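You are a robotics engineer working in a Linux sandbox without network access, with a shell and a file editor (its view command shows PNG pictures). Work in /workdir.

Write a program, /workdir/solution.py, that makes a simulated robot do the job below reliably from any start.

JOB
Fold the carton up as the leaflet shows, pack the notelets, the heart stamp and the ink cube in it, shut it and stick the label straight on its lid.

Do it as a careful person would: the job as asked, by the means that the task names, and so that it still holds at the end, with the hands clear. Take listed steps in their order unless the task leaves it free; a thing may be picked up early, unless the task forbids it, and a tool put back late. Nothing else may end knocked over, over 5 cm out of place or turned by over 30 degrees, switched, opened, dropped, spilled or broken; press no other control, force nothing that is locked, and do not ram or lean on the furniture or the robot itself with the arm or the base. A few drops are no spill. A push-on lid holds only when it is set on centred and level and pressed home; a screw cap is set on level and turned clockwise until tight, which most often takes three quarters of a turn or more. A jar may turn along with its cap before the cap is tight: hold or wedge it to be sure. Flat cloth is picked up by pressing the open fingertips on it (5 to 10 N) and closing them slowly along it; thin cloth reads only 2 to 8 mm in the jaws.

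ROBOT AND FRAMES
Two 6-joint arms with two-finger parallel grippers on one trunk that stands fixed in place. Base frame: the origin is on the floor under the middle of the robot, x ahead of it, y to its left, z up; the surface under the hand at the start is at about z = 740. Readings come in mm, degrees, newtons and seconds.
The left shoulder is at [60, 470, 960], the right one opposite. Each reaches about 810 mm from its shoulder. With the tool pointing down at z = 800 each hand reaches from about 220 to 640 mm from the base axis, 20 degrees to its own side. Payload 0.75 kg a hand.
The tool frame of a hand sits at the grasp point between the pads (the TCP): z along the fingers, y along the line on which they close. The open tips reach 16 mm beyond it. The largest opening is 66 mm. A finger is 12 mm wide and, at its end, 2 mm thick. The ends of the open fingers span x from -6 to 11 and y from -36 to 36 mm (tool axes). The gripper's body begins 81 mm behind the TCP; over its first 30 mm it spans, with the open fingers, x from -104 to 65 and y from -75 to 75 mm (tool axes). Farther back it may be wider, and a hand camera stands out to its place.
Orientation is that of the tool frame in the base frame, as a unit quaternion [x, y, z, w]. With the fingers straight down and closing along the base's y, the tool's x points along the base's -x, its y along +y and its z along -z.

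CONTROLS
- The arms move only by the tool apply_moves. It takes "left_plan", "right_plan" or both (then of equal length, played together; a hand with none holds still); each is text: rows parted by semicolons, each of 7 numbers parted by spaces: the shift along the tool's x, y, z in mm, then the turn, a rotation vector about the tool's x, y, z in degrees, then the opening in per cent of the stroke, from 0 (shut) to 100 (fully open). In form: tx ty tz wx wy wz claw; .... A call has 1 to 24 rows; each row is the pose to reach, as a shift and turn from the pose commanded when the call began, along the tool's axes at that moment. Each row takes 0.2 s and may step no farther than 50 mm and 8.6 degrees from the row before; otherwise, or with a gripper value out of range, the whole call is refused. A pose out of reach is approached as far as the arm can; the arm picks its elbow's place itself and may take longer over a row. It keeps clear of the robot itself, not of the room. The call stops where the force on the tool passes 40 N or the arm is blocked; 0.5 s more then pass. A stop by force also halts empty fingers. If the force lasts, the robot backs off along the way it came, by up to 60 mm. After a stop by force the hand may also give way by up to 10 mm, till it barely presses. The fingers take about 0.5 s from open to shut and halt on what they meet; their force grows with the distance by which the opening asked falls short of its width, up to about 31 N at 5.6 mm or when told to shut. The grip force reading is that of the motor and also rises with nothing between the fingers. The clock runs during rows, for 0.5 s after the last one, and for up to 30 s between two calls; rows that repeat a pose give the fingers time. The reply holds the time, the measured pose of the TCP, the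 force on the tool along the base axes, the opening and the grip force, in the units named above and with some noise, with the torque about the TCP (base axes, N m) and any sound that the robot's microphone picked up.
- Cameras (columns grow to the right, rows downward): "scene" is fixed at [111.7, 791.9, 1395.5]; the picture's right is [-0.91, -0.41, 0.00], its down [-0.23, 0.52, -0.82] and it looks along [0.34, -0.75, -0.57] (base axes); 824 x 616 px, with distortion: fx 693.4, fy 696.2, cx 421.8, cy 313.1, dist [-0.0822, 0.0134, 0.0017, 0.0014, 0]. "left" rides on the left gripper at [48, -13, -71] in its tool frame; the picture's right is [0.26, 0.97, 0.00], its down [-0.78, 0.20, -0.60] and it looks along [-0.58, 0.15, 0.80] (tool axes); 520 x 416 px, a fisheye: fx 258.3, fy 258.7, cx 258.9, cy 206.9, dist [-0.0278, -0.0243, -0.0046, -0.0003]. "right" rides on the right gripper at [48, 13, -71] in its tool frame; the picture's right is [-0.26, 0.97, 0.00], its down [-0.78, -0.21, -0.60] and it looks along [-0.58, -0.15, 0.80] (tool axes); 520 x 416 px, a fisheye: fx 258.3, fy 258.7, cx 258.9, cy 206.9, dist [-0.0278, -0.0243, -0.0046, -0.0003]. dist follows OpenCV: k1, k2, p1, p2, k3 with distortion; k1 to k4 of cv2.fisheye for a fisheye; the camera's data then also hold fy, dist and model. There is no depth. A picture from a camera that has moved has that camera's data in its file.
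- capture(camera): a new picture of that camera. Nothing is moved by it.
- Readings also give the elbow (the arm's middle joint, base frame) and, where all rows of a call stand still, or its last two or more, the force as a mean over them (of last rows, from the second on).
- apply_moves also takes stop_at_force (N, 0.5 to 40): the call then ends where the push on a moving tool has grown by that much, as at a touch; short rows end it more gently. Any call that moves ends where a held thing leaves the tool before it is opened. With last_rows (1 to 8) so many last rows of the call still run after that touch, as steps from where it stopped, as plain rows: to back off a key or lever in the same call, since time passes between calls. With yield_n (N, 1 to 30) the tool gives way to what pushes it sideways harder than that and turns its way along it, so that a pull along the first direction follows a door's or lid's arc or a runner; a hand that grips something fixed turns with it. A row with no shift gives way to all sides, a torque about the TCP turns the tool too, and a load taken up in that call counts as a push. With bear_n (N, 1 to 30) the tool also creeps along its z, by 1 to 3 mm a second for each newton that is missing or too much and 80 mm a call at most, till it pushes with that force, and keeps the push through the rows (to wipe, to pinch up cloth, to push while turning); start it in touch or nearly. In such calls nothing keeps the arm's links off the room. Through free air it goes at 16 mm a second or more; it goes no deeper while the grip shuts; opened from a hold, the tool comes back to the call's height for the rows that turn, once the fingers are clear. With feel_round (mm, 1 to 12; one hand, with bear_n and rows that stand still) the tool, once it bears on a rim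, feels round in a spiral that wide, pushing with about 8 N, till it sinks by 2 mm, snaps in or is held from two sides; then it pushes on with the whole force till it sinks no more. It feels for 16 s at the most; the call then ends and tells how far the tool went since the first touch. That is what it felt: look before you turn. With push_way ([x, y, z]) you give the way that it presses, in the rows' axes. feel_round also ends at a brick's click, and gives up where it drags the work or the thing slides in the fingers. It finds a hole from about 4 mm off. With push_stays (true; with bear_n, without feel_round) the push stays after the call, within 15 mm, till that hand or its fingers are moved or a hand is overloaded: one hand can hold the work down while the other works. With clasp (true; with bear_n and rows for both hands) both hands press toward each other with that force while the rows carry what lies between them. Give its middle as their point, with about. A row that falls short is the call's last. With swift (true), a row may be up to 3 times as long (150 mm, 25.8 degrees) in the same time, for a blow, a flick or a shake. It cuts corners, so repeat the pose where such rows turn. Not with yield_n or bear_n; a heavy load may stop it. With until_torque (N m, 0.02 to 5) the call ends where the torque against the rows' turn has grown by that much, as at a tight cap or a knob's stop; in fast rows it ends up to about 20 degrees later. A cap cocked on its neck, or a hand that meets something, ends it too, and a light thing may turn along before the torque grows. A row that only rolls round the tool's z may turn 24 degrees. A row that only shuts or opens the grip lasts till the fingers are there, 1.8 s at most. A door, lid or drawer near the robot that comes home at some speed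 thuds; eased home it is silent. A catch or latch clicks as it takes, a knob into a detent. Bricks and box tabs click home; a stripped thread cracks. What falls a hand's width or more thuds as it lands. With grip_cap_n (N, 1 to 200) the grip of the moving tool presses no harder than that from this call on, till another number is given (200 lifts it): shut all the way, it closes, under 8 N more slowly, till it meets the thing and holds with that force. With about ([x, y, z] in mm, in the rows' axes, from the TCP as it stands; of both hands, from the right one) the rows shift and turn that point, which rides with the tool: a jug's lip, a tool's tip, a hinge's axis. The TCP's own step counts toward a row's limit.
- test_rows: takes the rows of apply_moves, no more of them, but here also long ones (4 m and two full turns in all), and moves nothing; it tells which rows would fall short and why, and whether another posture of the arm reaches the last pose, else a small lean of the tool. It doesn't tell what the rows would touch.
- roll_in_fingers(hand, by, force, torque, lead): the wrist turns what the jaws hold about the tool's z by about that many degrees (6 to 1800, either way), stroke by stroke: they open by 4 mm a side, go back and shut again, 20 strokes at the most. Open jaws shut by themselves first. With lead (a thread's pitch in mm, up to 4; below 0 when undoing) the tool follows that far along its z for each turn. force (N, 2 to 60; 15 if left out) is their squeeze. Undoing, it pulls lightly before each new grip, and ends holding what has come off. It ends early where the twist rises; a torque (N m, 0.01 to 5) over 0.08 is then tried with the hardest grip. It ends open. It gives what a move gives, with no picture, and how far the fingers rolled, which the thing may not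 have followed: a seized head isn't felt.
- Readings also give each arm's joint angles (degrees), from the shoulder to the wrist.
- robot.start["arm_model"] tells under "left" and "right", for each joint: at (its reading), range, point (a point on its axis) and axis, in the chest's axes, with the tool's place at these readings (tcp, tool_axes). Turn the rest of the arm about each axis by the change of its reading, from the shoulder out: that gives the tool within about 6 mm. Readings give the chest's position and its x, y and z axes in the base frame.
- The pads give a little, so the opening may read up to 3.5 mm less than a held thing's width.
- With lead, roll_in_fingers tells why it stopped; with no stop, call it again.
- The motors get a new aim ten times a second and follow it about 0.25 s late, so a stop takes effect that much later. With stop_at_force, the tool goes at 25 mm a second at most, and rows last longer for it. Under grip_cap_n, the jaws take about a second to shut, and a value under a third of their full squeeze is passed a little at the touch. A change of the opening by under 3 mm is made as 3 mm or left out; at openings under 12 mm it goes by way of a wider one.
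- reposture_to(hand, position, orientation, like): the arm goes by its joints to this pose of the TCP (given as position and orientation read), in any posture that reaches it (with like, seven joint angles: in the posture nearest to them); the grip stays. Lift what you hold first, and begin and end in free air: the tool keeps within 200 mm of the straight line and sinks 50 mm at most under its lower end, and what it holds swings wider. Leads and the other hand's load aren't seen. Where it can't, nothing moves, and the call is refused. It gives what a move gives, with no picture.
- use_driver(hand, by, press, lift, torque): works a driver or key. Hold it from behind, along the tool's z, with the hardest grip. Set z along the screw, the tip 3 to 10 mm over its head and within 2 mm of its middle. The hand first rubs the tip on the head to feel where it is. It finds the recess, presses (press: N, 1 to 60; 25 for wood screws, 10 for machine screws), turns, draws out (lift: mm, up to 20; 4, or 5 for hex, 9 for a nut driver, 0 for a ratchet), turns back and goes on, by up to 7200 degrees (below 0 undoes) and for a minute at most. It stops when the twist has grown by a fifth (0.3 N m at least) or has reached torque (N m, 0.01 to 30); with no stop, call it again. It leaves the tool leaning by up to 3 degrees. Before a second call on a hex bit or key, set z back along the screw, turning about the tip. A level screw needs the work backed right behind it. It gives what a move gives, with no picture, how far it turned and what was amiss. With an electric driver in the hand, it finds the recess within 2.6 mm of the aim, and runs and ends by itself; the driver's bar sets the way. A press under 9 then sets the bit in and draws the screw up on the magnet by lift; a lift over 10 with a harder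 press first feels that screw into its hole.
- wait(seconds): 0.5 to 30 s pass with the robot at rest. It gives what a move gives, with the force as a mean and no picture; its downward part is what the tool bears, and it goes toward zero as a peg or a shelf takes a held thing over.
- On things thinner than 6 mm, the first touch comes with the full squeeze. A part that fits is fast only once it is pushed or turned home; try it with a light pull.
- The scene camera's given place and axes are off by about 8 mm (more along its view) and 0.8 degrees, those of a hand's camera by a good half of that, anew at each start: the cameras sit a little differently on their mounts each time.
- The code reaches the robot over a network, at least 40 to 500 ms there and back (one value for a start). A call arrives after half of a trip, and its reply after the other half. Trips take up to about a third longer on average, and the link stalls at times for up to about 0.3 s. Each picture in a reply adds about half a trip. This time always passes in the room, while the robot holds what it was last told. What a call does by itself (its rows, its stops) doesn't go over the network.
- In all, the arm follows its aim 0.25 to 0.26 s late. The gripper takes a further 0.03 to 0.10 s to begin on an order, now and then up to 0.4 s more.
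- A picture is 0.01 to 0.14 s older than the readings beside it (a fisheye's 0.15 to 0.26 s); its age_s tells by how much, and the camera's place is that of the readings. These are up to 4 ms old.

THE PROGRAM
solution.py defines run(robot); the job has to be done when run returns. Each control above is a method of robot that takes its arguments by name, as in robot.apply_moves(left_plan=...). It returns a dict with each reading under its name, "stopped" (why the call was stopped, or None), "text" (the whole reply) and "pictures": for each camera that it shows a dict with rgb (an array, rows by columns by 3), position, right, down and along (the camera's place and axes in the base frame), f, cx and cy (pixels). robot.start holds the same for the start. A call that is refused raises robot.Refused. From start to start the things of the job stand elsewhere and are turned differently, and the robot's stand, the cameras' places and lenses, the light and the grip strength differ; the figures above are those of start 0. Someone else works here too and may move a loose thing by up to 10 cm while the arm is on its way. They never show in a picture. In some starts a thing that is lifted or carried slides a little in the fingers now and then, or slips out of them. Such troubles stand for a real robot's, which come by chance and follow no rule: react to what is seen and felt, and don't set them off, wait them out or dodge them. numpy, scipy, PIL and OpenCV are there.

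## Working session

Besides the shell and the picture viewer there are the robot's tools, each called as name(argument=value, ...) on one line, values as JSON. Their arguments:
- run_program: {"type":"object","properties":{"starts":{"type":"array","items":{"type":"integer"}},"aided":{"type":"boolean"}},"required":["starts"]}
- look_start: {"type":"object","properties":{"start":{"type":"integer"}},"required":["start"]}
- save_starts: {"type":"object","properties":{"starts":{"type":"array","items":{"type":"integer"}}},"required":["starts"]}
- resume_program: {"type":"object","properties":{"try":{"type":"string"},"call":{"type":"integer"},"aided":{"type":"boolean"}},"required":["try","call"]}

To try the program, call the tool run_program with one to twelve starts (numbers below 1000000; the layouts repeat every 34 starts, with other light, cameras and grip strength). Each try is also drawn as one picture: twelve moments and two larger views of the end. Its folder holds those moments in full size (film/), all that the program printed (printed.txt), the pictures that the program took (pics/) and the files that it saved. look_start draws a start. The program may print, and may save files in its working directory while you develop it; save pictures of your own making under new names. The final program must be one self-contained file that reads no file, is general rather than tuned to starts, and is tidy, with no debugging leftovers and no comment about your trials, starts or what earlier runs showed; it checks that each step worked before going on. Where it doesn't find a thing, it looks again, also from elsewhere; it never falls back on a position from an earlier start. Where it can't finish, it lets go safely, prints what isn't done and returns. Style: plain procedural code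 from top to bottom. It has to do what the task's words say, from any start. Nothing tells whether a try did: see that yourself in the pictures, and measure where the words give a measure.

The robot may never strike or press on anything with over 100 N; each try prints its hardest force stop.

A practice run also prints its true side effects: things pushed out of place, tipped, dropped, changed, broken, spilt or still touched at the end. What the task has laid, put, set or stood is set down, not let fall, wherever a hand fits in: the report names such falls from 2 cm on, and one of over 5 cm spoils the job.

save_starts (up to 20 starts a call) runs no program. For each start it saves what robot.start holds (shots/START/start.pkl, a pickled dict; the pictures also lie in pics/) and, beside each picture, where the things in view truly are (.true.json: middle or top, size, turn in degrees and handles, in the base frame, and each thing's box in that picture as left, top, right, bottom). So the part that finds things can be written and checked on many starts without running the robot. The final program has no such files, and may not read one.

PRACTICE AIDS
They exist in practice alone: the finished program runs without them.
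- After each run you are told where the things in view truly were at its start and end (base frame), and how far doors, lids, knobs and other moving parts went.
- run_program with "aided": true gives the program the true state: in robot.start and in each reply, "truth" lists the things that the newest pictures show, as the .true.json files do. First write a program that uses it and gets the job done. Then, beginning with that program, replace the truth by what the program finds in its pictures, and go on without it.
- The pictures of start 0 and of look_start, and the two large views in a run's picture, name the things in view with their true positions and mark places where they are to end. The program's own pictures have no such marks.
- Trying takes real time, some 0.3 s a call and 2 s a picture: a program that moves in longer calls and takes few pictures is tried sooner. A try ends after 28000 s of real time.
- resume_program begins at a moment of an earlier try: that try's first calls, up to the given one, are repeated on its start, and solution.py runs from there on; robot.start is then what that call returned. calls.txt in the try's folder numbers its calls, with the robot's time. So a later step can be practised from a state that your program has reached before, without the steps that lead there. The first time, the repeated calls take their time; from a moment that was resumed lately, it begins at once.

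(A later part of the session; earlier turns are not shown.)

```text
truly, at the start (base frame, mm): carton middle [351.0, 64.0, 741.0], turned -72.0 degrees; notelets middle [301.0, -247.0, 755.0], turned -90.0 degrees; carton inside top [355.0, 65.0, 742.0], turned -72.0 degrees; heart stamp middle [390.0, -264.0, 757.0], turned -101.0 degrees; ink cube middle [471.0, -255.0, 755.0], turned -88.0 degrees; label middle [341.0, 370.0, 815.0], turned -66.0 degrees; carton left outer wall middle [320.0, 160.0, 741.0], turned to -0.0 degrees (shut 90.0, open 0.0); gift box parts board middle [385.0, -254.0, 743.0], turned -94.0 degrees; carton front wall middle [284.0, 42.0, 741.0], turned to 0.0 degrees (shut 90.0, open 0.0); carton left front ear middle [257.0, 131.0, 741.0], turned to -0.0 degrees (shut 90.0, open 0.0); carton left wall top middle [312.0, 186.0, 741.0], turned to -0.0 degrees (shut 90.0, open 0.0); carton back wall middle [419.0, 85.0, 741.0], turned to -0.0 degrees (shut 90.0, open 0.0); carton left back ear middle [389.0, 173.0, 741.0], turned to 0.0 degrees (shut 90.0, open 0.0); carton left inner wall middle [304.0, 211.0, 741.0], turned to -0.0 degrees (shut 90.0, open 0.0); carton right outer wall middle [382.0, -33.0, 741.0], turned to -0.0 degrees (shut 90.0, open 0.0); carton lid middle [485.0, 106.0, 741.0], turned to -0.0 degrees (shut 90.0, open 0.0)
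truly, at the end (base frame, mm): carton inside top [373.0, 78.0, 742.0], turned -72.0 degrees; label middle [377.0, 57.0, 790.0], turned -72.0 degrees; label feeder middle [385.0, 390.0, 777.0], turned -66.0 degrees; carton left wall top middle [347.0, 147.0, 791.0], turned to 91.8 degrees (shut 90.0, open 0.0); gift box parts board middle [385.0, -254.0, 743.0], turned -94.0 degrees; carton left outer wall middle [346.0, 149.0, 766.0], turned to 89.5 degrees (shut 90.0, open 0.0); carton left lid wing middle [348.0, 141.0, 771.0], turned to 88.8 degrees (shut 90.0, open 0.0); carton left inner wall middle [348.0, 144.0, 767.0], turned to 87.3 degrees (shut 90.0, open 0.0); carton lid middle [370.0, 77.0, 789.0], turned to 91.5 degrees (shut 90.0, open 0.0); carton back wall middle [413.0, 91.0, 766.0], turned to 91.2 degrees (shut 90.0, open 0.0); carton tuck flap middle [327.0, 63.0, 765.0], turned to 88.0 degrees (shut 90.0, open 0.0); carton front wall middle [325.0, 62.0, 766.0], turned to 89.3 degrees (shut 90.0, open 0.0); carton right wall top middle [392.0, 6.0, 791.0], turned to 88.7 degrees (shut 90.0, open 0.0); carton right lid wing middle [390.0, 12.0, 771.0], turned to 88.8 degrees (shut 90.0, open 0.0); carton right inner wall middle [391.0, 9.0, 767.0], turned to 90.5 degrees (shut 90.0, open 0.0); carton right outer wall middle [393.0, 4.0, 766.0], turned to 89.4 degrees (shut 90.0, open 0.0)
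truly, parts that move: carton left outer wall turns from 90 (shut) to 0 (open) degrees: -0 at the start, -10.7 to 90.1 on the way, 89.5 at the end; carton front wall turns from 90 (shut) to 0 (open) degrees: 0 at the start, -1.5 to 158.8 on the way, 89.3 at the end; carton left front ear turns from 90 (shut) to 0 (open) degrees: -0 at the start, -47.2 to 143.4 on the way, 89.4 at the end; carton left wall top turns from 90 (shut) to 0 (open) degrees: -0 at the start, -3.8 to 99.5 on the way, 91.8 at the end; carton back wall turns from 90 (shut) to 0 (open) degrees: -0 at the start, -0 to 96.7 on the way, 91.2 at the end; carton left back ear turns from 90 (shut) to 0 (open) degrees: 0 at the start, -60.3 to 146.9 on the way, 89.4 at the end; carton left inner wall turns from 90 (shut) to 0 (open) degrees: -0 at the start, -0 to 106.8 on the way, 87.3 at the end; carton right outer wall turns from 90 (shut) to 0 (open) degrees: -0 at the start, -9.2 to 90.3 on the way, 89.4 at the end

start 255: the program ran to its end; ended at 1475 s after 696 calls; force stops 0; side effects: none; picture: runs/086_start255/film.png
truly, at the start (base frame, mm): carton middle [330.0, -12.0, 741.0], turned -121.0 degrees; notelets middle [322.0, -383.0, 755.0], turned -81.0 degrees; carton inside top [333.0, -14.0, 742.0], turned -121.0 degrees; heart stamp middle [412.0, -386.0, 757.0], turned -92.0 degrees; ink cube middle [491.0, -365.0, 755.0], turned -79.0 degrees; label middle [290.0, 323.0, 815.0], turned -88.0 degrees; carton left outer wall middle [382.0, 75.0, 741.0], turned to -0.0 degrees (shut 90.0, open 0.0); carton left front ear middle [318.0, 103.0, 741.0], turned to -0.0 degrees (shut 90.0, open 0.0); carton left wall top middle [396.0, 98.0, 741.0], turned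 to -0.0 degrees (shut 90.0, open 0.0); carton front wall middle [269.0, 24.0, 741.0], turned to 0.0 degrees (shut 90.0, open 0.0); carton left inner wall middle [409.0, 121.0, 741.0], turned to -0.0 degrees (shut 90.0, open 0.0); carton left back ear middle [437.0, 32.0, 741.0], turned to 0.0 degrees (shut 90.0, open 0.0); carton back wall middle [391.0, -49.0, 741.0], turned to -0.0 degrees (shut 90.0, open 0.0); carton left lid wing middle [496.0, -11.0, 741.0], turned to 0.0 degrees (shut 90.0, open 0.0); carton right front ear middle [223.0, -57.0, 741.0], turned to -0.0 degrees (shut 90.0, open 0.0); carton right outer wall middle [278.0, -99.0, 741.0], turned to -0.0 degrees (shut 90.0, open 0.0)
truly, at the end (base frame, mm): carton inside top [384.0, 27.0, 742.0], turned -68.0 degrees; label middle [390.0, 7.0, 790.0], turned -67.0 degrees; label feeder middle [338.0, 324.0, 777.0], turned -88.0 degrees; gift box parts board middle [407.0, -377.0, 743.0], turned -86.0 degrees; carton left wall top middle [353.0, 94.0, 791.0], turned to 87.0 degrees (shut 90.0, open 0.0); carton left outer wall middle [352.0, 96.0, 766.0], turned to 89.5 degrees (shut 90.0, open 0.0); carton left lid wing middle [355.0, 88.0, 771.0], turned to 88.8 degrees (shut 90.0, open 0.0); carton left inner wall middle [354.0, 91.0, 767.0], turned to 92.2 degrees (shut 90.0, open 0.0); carton right wall top middle [409.0, -43.0, 791.0], turned to 87.8 degrees (shut 90.0, open 0.0); carton lid middle [381.0, 25.0, 789.0], turned to 91.4 degrees (shut 90.0, open 0.0); carton right outer wall middle [410.0, -45.0, 766.0], turned to 89.4 degrees (shut 90.0, open 0.0); carton right lid wing middle [406.0, -38.0, 771.0], turned to 88.8 degrees (shut 90.0, open 0.0); carton right inner wall middle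 [408.0, -40.0, 767.0], turned to 91.4 degrees (shut 90.0, open 0.0); carton back wall middle [423.0, 43.0, 766.0], turned to 91.2 degrees (shut 90.0, open 0.0); carton tuck flap middle [340.0, 9.0, 765.0], turned to 88.1 degrees (shut 90.0, open 0.0); carton front wall middle [338.0, 8.0, 766.0], turned to 89.3 degrees (shut 90.0, open 0.0)
truly, parts that move: carton left outer wall turns from 90 (shut) to 0 (open) degrees: -0 at the start, -10.5 to 90.5 on the way, 89.5 at the end; carton left front ear turns from 90 (shut) to 0 (open) degrees: -0 at the start, -37 to 142.1 on the way, 89.4 at the end; carton left wall top turns from 90 (shut) to 0 (open) degrees: -0 at the start, -3.2 to 90.4 on the way, 87 at the end; carton front wall turns from 90 (shut) to 0 (open) degrees: 0 at the start, -1.7 to 156 on the way, 89.3 at the end; carton left inner wall turns from 90 (shut) to 0 (open) degrees: -0 at the start, -0 to 108.8 on the way, 92.2 at the end; carton left back ear turns from 90 (shut) to 0 (open) degrees: 0 at the start, -52.3 to 148.1 on the way, 89.4 at the end; carton back wall turns from 90 (shut) to 0 (open) degrees: -0 at the start, -0 to 97.9 on the way, 91.2 at the end; carton left lid wing turns from 90 (shut) to 0 (open) degrees: 0 at the start, -1.5 to 145.7 on the way, 88.8 at the end
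Trouble: the notelets has been moved

start 256: the program ran to its end; ended at 1323 s after 699 calls; force stops 0; side effects: none; picture: runs/086_start256/film.png
truly, at the start (base frame, mm): carton middle [399.0, 33.0, 741.0], turned -63.0 degrees; notelets middle [564.0, -333.0, 755.0], turned 11.0 degrees; carton inside top [402.0, 35.0, 742.0], turned -63.0 degrees; heart stamp middle [562.0, -243.0, 758.0], turned 0.0 degrees; ink cube middle [537.0, -165.0, 757.0], turned 13.0 degrees; label middle [426.0, 369.0, 815.0], turned -75.0 degrees; carton right front ear middle [380.0, -81.0, 741.0], turned to -0.0 degrees (shut 90.0, open 0.0); carton right inner wall middle [469.0, -105.0, 741.0], turned to -0.1 degrees (shut 90.0, open 0.0); carton right wall top middle [457.0, -81.0, 741.0], turned to -0.1 degrees (shut 90.0, open 0.0); carton right outer wall middle [445.0, -57.0, 741.0], turned to 0.1 degrees (shut 90.0, open 0.0); gift box parts board middle [553.0, -249.0, 744.0], turned 7.0 degrees; carton front wall middle [336.0, 1.0, 741.0], turned to 0.0 degrees (shut 90.0, open 0.0); carton right back ear middle [503.0, -18.0, 741.0], turned to -0.0 degrees (shut 90.0, open 0.0); carton left front ear middle [295.0, 84.0, 741.0], turned to -0.0 degrees (shut 90.0, open 0.0); carton left outer wall middle [353.0, 123.0, 741.0], turned to -0.0 degrees (shut 90.0, open 0.0); carton left wall top middle [340.0, 147.0, 741.0], turned to 0.0 degrees (shut 90.0, open 0.0)
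truly, at the end (base frame, mm): carton inside top [385.0, -6.0, 742.0], turned -64.0 degrees; label middle [393.0, -22.0, 790.0], turned -64.0 degrees; label feeder middle [473.0, 381.0, 777.0], turned -75.0 degrees; carton right wall top middle [413.0, -74.0, 791.0], turned to 89.1 degrees (shut 90.0, open 0.0); carton left wall top middle [349.0, 59.0, 791.0], turned to 87.0 degrees (shut 90.0, open 0.0); gift box parts board middle [553.0, -249.0, 743.0], turned 8.0 degrees; carton right outer wall middle [414.0, -76.0, 766.0], turned to 89.4 degrees (shut 90.0, open 0.0); carton right lid wing middle [410.0, -69.0, 771.0], turned to 88.8 degrees (shut 90.0, open 0.0); carton right inner wall middle [412.0, -71.0, 767.0], turned to 90.1 degrees (shut 90.0, open 0.0); carton left outer wall middle [348.0, 61.0, 766.0], turned to 89.5 degrees (shut 90.0, open 0.0); carton left inner wall middle [350.0, 56.0, 767.0], turned to 92.2 degrees (shut 90.0, open 0.0); carton front wall middle [339.0, -28.0, 766.0], turned to 89.2 degrees (shut 90.0, open 0.0); carton lid middle [381.0, -8.0, 789.0], turned to 91.3 degrees (shut 90.0, open 0.0); carton tuck flap middle [341.0, -27.0, 765.0], turned to 88.2 degrees (shut 90.0, open 0.0); carton back wall middle [422.0, 12.0, 766.0], turned to 91.3 degrees (shut 90.0, open 0.0)
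truly, parts that move: carton right front ear turns from 90 (shut) to 0 (open) degrees: -0 at the start, -42.7 to 144.1 on the way, 89.4 at the end; carton right inner wall turns from 90 (shut) to 0 (open) degrees: -0.1 at the start, -0.2 to 107 on the way, 90.1 at the end; carton right wall top turns from 90 (shut) to 0 (open) degrees: -0.1 at the start, -3.4 to 103.4 on the way, 89.1 at the end; carton right outer wall turns from 90 (shut) to 0 (open) degrees: 0.1 at the start, -10.5 to 90.5 on the way, 89.4 at the end; carton front wall turns from 90 (shut) to 0 (open) degrees: 0 at the start, -1.6 to 157.6 on the way, 89.2 at the end; carton right back ear turns from 90 (shut) to 0 (open) degrees: -0 at the start, -74.6 to 147.9 on the way, 89.4 at the end; carton left front ear turns from 90 (shut) to 0 (open) degrees: -0 at the start, -43.3 to 140.4 on the way, 89.4 at the end; carton left outer wall turns from 90 (shut) to 0 (open) degrees: -0 at the start, -13.2 to 90.1 on the way, 89.5 at the end

start 257: the program ran to its end; ended at 1505 s after 817 calls; force stops 0; side effects: none; picture: runs/086_start257/film.png
truly, at the start (base frame, mm): carton middle [275.0, 44.0, 741.0], turned -113.0 degrees; notelets middle [408.0, -317.0, 755.0], turned 140.0 degrees; carton inside top [279.0, 43.0, 742.0], turned -113.0 degrees; heart stamp middle [338.0, -374.0, 757.0], turned 129.0 degrees; ink cube middle [292.0, -442.0, 755.0], turned 142.0 degrees; label middle [349.0, 287.0, 815.0], turned -120.0 degrees; carton back wall middle [341.0, 17.0, 741.0], turned to -0.0 degrees (shut 90.0, open 0.0); carton left back ear middle [375.0, 103.0, 741.0], turned to 0.0 degrees (shut 90.0, open 0.0); carton lid middle [405.0, -10.0, 741.0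], turned to -0.0 degrees (shut 90.0, open 0.0); carton left outer wall middle [314.0, 138.0, 741.0], turned to -0.0 degrees (shut 90.0, open 0.0); carton left lid wing middle [439.0, 69.0, 741.0], turned to 0.0 degrees (shut 90.0, open 0.0); carton left wall top middle [325.0, 163.0, 741.0], turned to -0.0 degrees (shut 90.0, open 0.0); carton left inner wall middle [335.0, 187.0, 741.0], turned to -0.0 degrees (shut 90.0, open 0.0); carton right back ear middle [303.0, -68.0, 741.0], turned to 0.0 degrees (shut 90.0, open 0.0); carton front wall middle [210.0, 72.0, 741.0], turned to 0.0 degrees (shut 90.0, open 0.0); carton left front ear middle [247.0, 157.0, 741.0], turned to -0.0 degrees (shut 90.0, open 0.0)
truly, at the end (base frame, mm): carton inside top [330.0, -95.0, 742.0], turned -101.0 degrees; label middle [320.0, -114.0, 790.0], turned -101.0 degrees; label feeder middle [390.0, 263.0, 777.0], turned -120.0 degrees; carton right wall top middle [312.0, -167.0, 791.0], turned to 89.7 degrees (shut 90.0, open 0.0); gift box parts board middle [348.0, -378.0, 743.0], turned 136.0 degrees; carton right lid wing middle [313.0, -161.0, 771.0], turned to 88.8 degrees (shut 90.0, open 0.0); carton right outer wall middle [312.0, -169.0, 766.0], turned to 89.4 degrees (shut 90.0, open 0.0); carton right inner wall middle [313.0, -164.0, 767.0], turned to 89.4 degrees (shut 90.0, open 0.0); carton lid middle [327.0, -94.0, 789.0], turned to 91.4 degrees (shut 90.0, open 0.0); carton back wall middle [371.0, -103.0, 766.0], turned to 91.2 degrees (shut 90.0, open 0.0); carton tuck flap middle [283.0, -86.0, 765.0], turned to 88.0 degrees (shut 90.0, open 0.0); carton front wall middle [281.0, -85.0, 766.0], turned to 89.3 degrees (shut 90.0, open 0.0); carton left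 wall top middle [341.0, -22.0, 791.0], turned to 85.6 degrees (shut 90.0, open 0.0); carton left inner wall middle [340.0, -25.0, 767.0], turned to 93.5 degrees (shut 90.0, open 0.0); carton left outer wall middle [341.0, -20.0, 766.0], turned to 89.5 degrees (shut 90.0, open 0.0); gift box leaflet middle [638.0, -110.0, 873.0], turned -96.0 degrees
truly, parts that move: carton back wall turns from 90 (shut) to 0 (open) degrees: -0 at the start, -0 to 98.5 on the way, 91.2 at the end; carton left back ear turns from 90 (shut) to 0 (open) degrees: 0 at the start, -73 to 148.2 on the way, 89.4 at the end; carton lid turns from 90 (shut) to 0 (open) degrees: -0 at the start, -74.1 to 91.5 on the way, 91.4 at the end; carton left outer wall turns from 90 (shut) to 0 (open) degrees: -0 at the start, -16.2 to 90.5 on the way, 89.5 at the end; carton left lid wing turns from 90 (shut) to 0 (open) degrees: 0 at the start, -1.1 to 145 on the way, 88.8 at the end; carton left wall top turns from 90 (shut) to 0 (open) degrees: -0 at the start, -3.9 to 95.4 on the way, 85.6 at the end; carton left inner wall turns from 90 (shut) to 0 (open) degrees: -0 at the start, -0 to 108.1 on the way, 93.5 at the end; carton right back ear turns from 90 (shut) to 0 (open) degrees: 0 at the start, -73 to 148.7 on the way, 89.4 at the end
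Trouble: the heart stamp is not where it was

start 258: the program ran to its end; ended at 1691 s after 838 calls; force stops 0; side effects: none; picture: runs/086_start258/film.png
truly, at the start (base frame, mm): carton middle [321.0, -171.0, 741.0], turned -112.0 degrees; notelets middle [500.0, -455.0, 755.0], turned 116.0 degrees; carton inside top [325.0, -173.0, 742.0], turned -112.0 degrees; heart stamp middle [412.0, -479.0, 757.0], turned 105.0 degrees; ink cube middle [344.0, -523.0, 755.0], turned 118.0 degrees; label middle [347.0, 222.0, 815.0], turned -104.0 degrees; carton left front ear middle [291.0, -59.0, 741.0], turned to -0.0 degrees (shut 90.0, open 0.0); carton left wall top middle [368.0, -52.0, 741.0], turned to -0.0 degrees (shut 90.0, open 0.0); carton left inner wall middle [378.0, -27.0, 741.0], turned to -0.0 degrees (shut 90.0, open 0.0); carton left outer wall middle [358.0, -77.0, 741.0], turned to -0.0 degrees (shut 90.0, open 0.0); carton front wall middle [255.0, -145.0, 741.0], turned to 0.0 degrees (shut 90.0, open 0.0); carton left back ear middle [420.0, -111.0, 741.0], turned to 0.0 degrees (shut 90.0, open 0.0); carton back wall middle [387.0, -198.0, 741.0], turned to -0.0 degrees (shut 90.0, open 0.0); label feeder middle [394.0, 210.0, 777.0], turned -104.0 degrees; carton right front ear middle [222.0, -232.0, 741.0], turned to -0.0 degrees (shut 90.0, open 0.0); carton left lid wing middle [484.0, -144.0, 741.0], turned to 0.0 degrees (shut 90.0, open 0.0)
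truly, at the end (base frame, mm): carton inside top [395.0, 8.0, 742.0], turned -102.0 degrees; label middle [384.0, -11.0, 790.0], turned -102.0 degrees; label feeder middle [393.0, 211.0, 777.0], turned -103.0 degrees; carton left wall top middle [406.0, 81.0, 791.0], turned to 86.0 degrees (shut 90.0, open 0.0); carton right wall top middle [376.0, -63.0, 791.0], turned to 88.9 degrees (shut 90.0, open 0.0); gift box parts board middle [421.0, -486.0, 743.0], turned 112.0 degrees; carton left outer wall middle [406.0, 83.0, 766.0], turned to 89.5 degrees (shut 90.0, open 0.0); carton left inner wall middle [405.0, 78.0, 767.0], turned to 93.2 degrees (shut 90.0, open 0.0); carton right outer wall middle [375.0, -66.0, 766.0], turned to 89.4 degrees (shut 90.0, open 0.0); carton right lid wing middle [377.0, -58.0, 771.0], turned to 88.8 degrees (shut 90.0, open 0.0); carton right inner wall middle [376.0, -60.0, 767.0], turned to 90.3 degrees (shut 90.0, open 0.0); carton lid middle [391.0, 9.0, 789.0], turned to 91.4 degrees (shut 90.0, open 0.0); carton front wall middle [345.0, 18.0, 766.0], turned to 89.3 degrees (shut 90.0, open 0.0); carton tuck flap middle [347.0, 18.0, 765.0], turned to 88.0 degrees (shut 90.0, open 0.0); carton back wall middle [435.0, -1.0, 766.0], turned to 91.2 degrees (shut 90.0, open 0.0); gift box leaflet middle [716.0, -172.0, 873.0], turned -95.0 degrees
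truly, parts that move: carton left front ear turns from 90 (shut) to 0 (open) degrees: -0 at the start, -46.4 to 140.3 on the way, 89.4 at the end; carton left wall top turns from 90 (shut) to 0 (open) degrees: -0 at the start, -3.6 to 90.2 on the way, 86 at the end; carton left inner wall turns from 90 (shut) to 0 (open) degrees: -0 at the start, -0 to 106.5 on the way, 93.2 at the end; carton left outer wall turns from 90 (shut) to 0 (open) degrees: -0 at the start, -11.9 to 90.5 on the way, 89.5 at the end; carton front wall turns from 90 (shut) to 0 (open) degrees: 0 at the start, -1.2 to 158.8 on the way, 89.3 at the end; carton left back ear turns from 90 (shut) to 0 (open) degrees: 0 at the start, -55.7 to 147.1 on the way, 89.4 at the end; carton back wall turns from 90 (shut) to 0 (open) degrees: -0 at the start, -0 to 97.1 on the way, 91.2 at the end; carton right front ear turns from 90 (shut) to 0 (open) degrees: -0 at the start, -46.9 to 139.3 on the way, 89.4 at the end

start 259: the program ran to its end; ended at 1295 s after 737 calls; force stops 0; side effects: none; picture: runs/086_start259/film.png
truly, at the start (base frame, mm): carton middle [347.0, 53.0, 741.0], turned -103.0 degrees; notelets middle [422.0, -402.0, 755.0], turned -22.0 degrees; carton inside top [351.0, 52.0, 742.0], turned -103.0 degrees; heart stamp middle [470.0, -325.0, 757.0], turned -33.0 degrees; ink cube middle [492.0, -247.0, 755.0], turned -20.0 degrees; label middle [438.0, 456.0, 815.0], turned -95.0 degrees; carton left outer wall middle [370.0, 152.0, 741.0], turned to -0.0 degrees (shut 90.0, open 0.0); carton left front ear middle [301.0, 159.0, 741.0], turned to -0.0 degrees (shut 90.0, open 0.0); carton left wall top middle [376.0, 178.0, 741.0], turned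 to -0.0 degrees (shut 90.0, open 0.0); carton front wall middle [278.0, 69.0, 741.0], turned to 0.0 degrees (shut 90.0, open 0.0); carton left inner wall middle [382.0, 204.0, 741.0], turned to -0.0 degrees (shut 90.0, open 0.0); carton left back ear middle [436.0, 128.0, 741.0], turned to 0.0 degrees (shut 90.0, open 0.0); carton back wall middle [416.0, 37.0, 741.0], turned to -0.0 degrees (shut 90.0, open 0.0); carton right front ear middle [259.0, -22.0, 741.0], turned to -0.0 degrees (shut 90.0, open 0.0); carton right outer wall middle [324.0, -45.0, 741.0], turned to -0.0 degrees (shut 90.0, open 0.0); carton left lid wing middle [505.0, 105.0, 741.0], turned to 0.0 degrees (shut 90.0, open 0.0)
truly, at the end (base frame, mm): carton inside top [387.0, 31.0, 742.0], turned -73.0 degrees; label middle [392.0, 12.0, 790.0], turned -72.0 degrees; carton left wall top middle [361.0, 100.0, 791.0], turned to 86.5 degrees (shut 90.0, open 0.0); gift box parts board middle [459.0, -325.0, 743.0], turned -26.0 degrees; label feeder middle [486.0, 452.0, 777.0], turned -95.0 degrees; carton left outer wall middle [361.0, 102.0, 766.0], turned to 89.5 degrees (shut 90.0, open 0.0); carton left inner wall middle [362.0, 98.0, 767.0], turned to 92.7 degrees (shut 90.0, open 0.0); carton lid middle [384.0, 30.0, 789.0], turned to 91.4 degrees (shut 90.0, open 0.0); carton right wall top middle [406.0, -40.0, 791.0], turned to 90.7 degrees (shut 90.0, open 0.0); carton back wall middle [427.0, 44.0, 766.0], turned to 91.2 degrees (shut 90.0, open 0.0); carton right outer wall middle [406.0, -43.0, 766.0], turned to 89.4 degrees (shut 90.0, open 0.0); carton right lid wing middle [404.0, -35.0, 771.0], turned to 88.8 degrees (shut 90.0, open 0.0); carton right inner wall middle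 [405.0, -38.0, 767.0], turned to 88.5 degrees (shut 90.0, open 0.0); carton tuck flap middle [341.0, 17.0, 765.0], turned to 88.0 degrees (shut 90.0, open 0.0); carton front wall middle [339.0, 16.0, 766.0], turned to 89.3 degrees (shut 90.0, open 0.0)
truly, parts that move: carton left outer wall turns from 90 (shut) to 0 (open) degrees: -0 at the start, -13.3 to 90.3 on the way, 89.5 at the end; carton left front ear turns from 90 (shut) to 0 (open) degrees: -0 at the start, -34.9 to 143.5 on the way, 89.4 at the end; carton left wall top turns from 90 (shut) to 0 (open) degrees: -0 at the start, -3 to 95.5 on the way, 86.5 at the end; carton front wall turns from 90 (shut) to 0 (open) degrees: 0 at the start, -1 to 155.3 on the way, 89.3 at the end; carton left inner wall turns from 90 (shut) to 0 (open) degrees: -0 at the start, -0 to 107.5 on the way, 92.7 at the end; carton left back ear turns from 90 (shut) to 0 (open) degrees: 0 at the start, -64.6 to 148.3 on the way, 89.4 at the end; carton back wall turns from 90 (shut) to 0 (open) degrees: -0 at the start, -0 to 96.5 on the way, 91.2 at the end; carton right front ear turns from 90 (shut) to 0 (open) degrees: -0 at the start, -33.8 to 140.4 on the way, 89.4 at the end
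Trouble: the tuck flap slips out of the fingers
```

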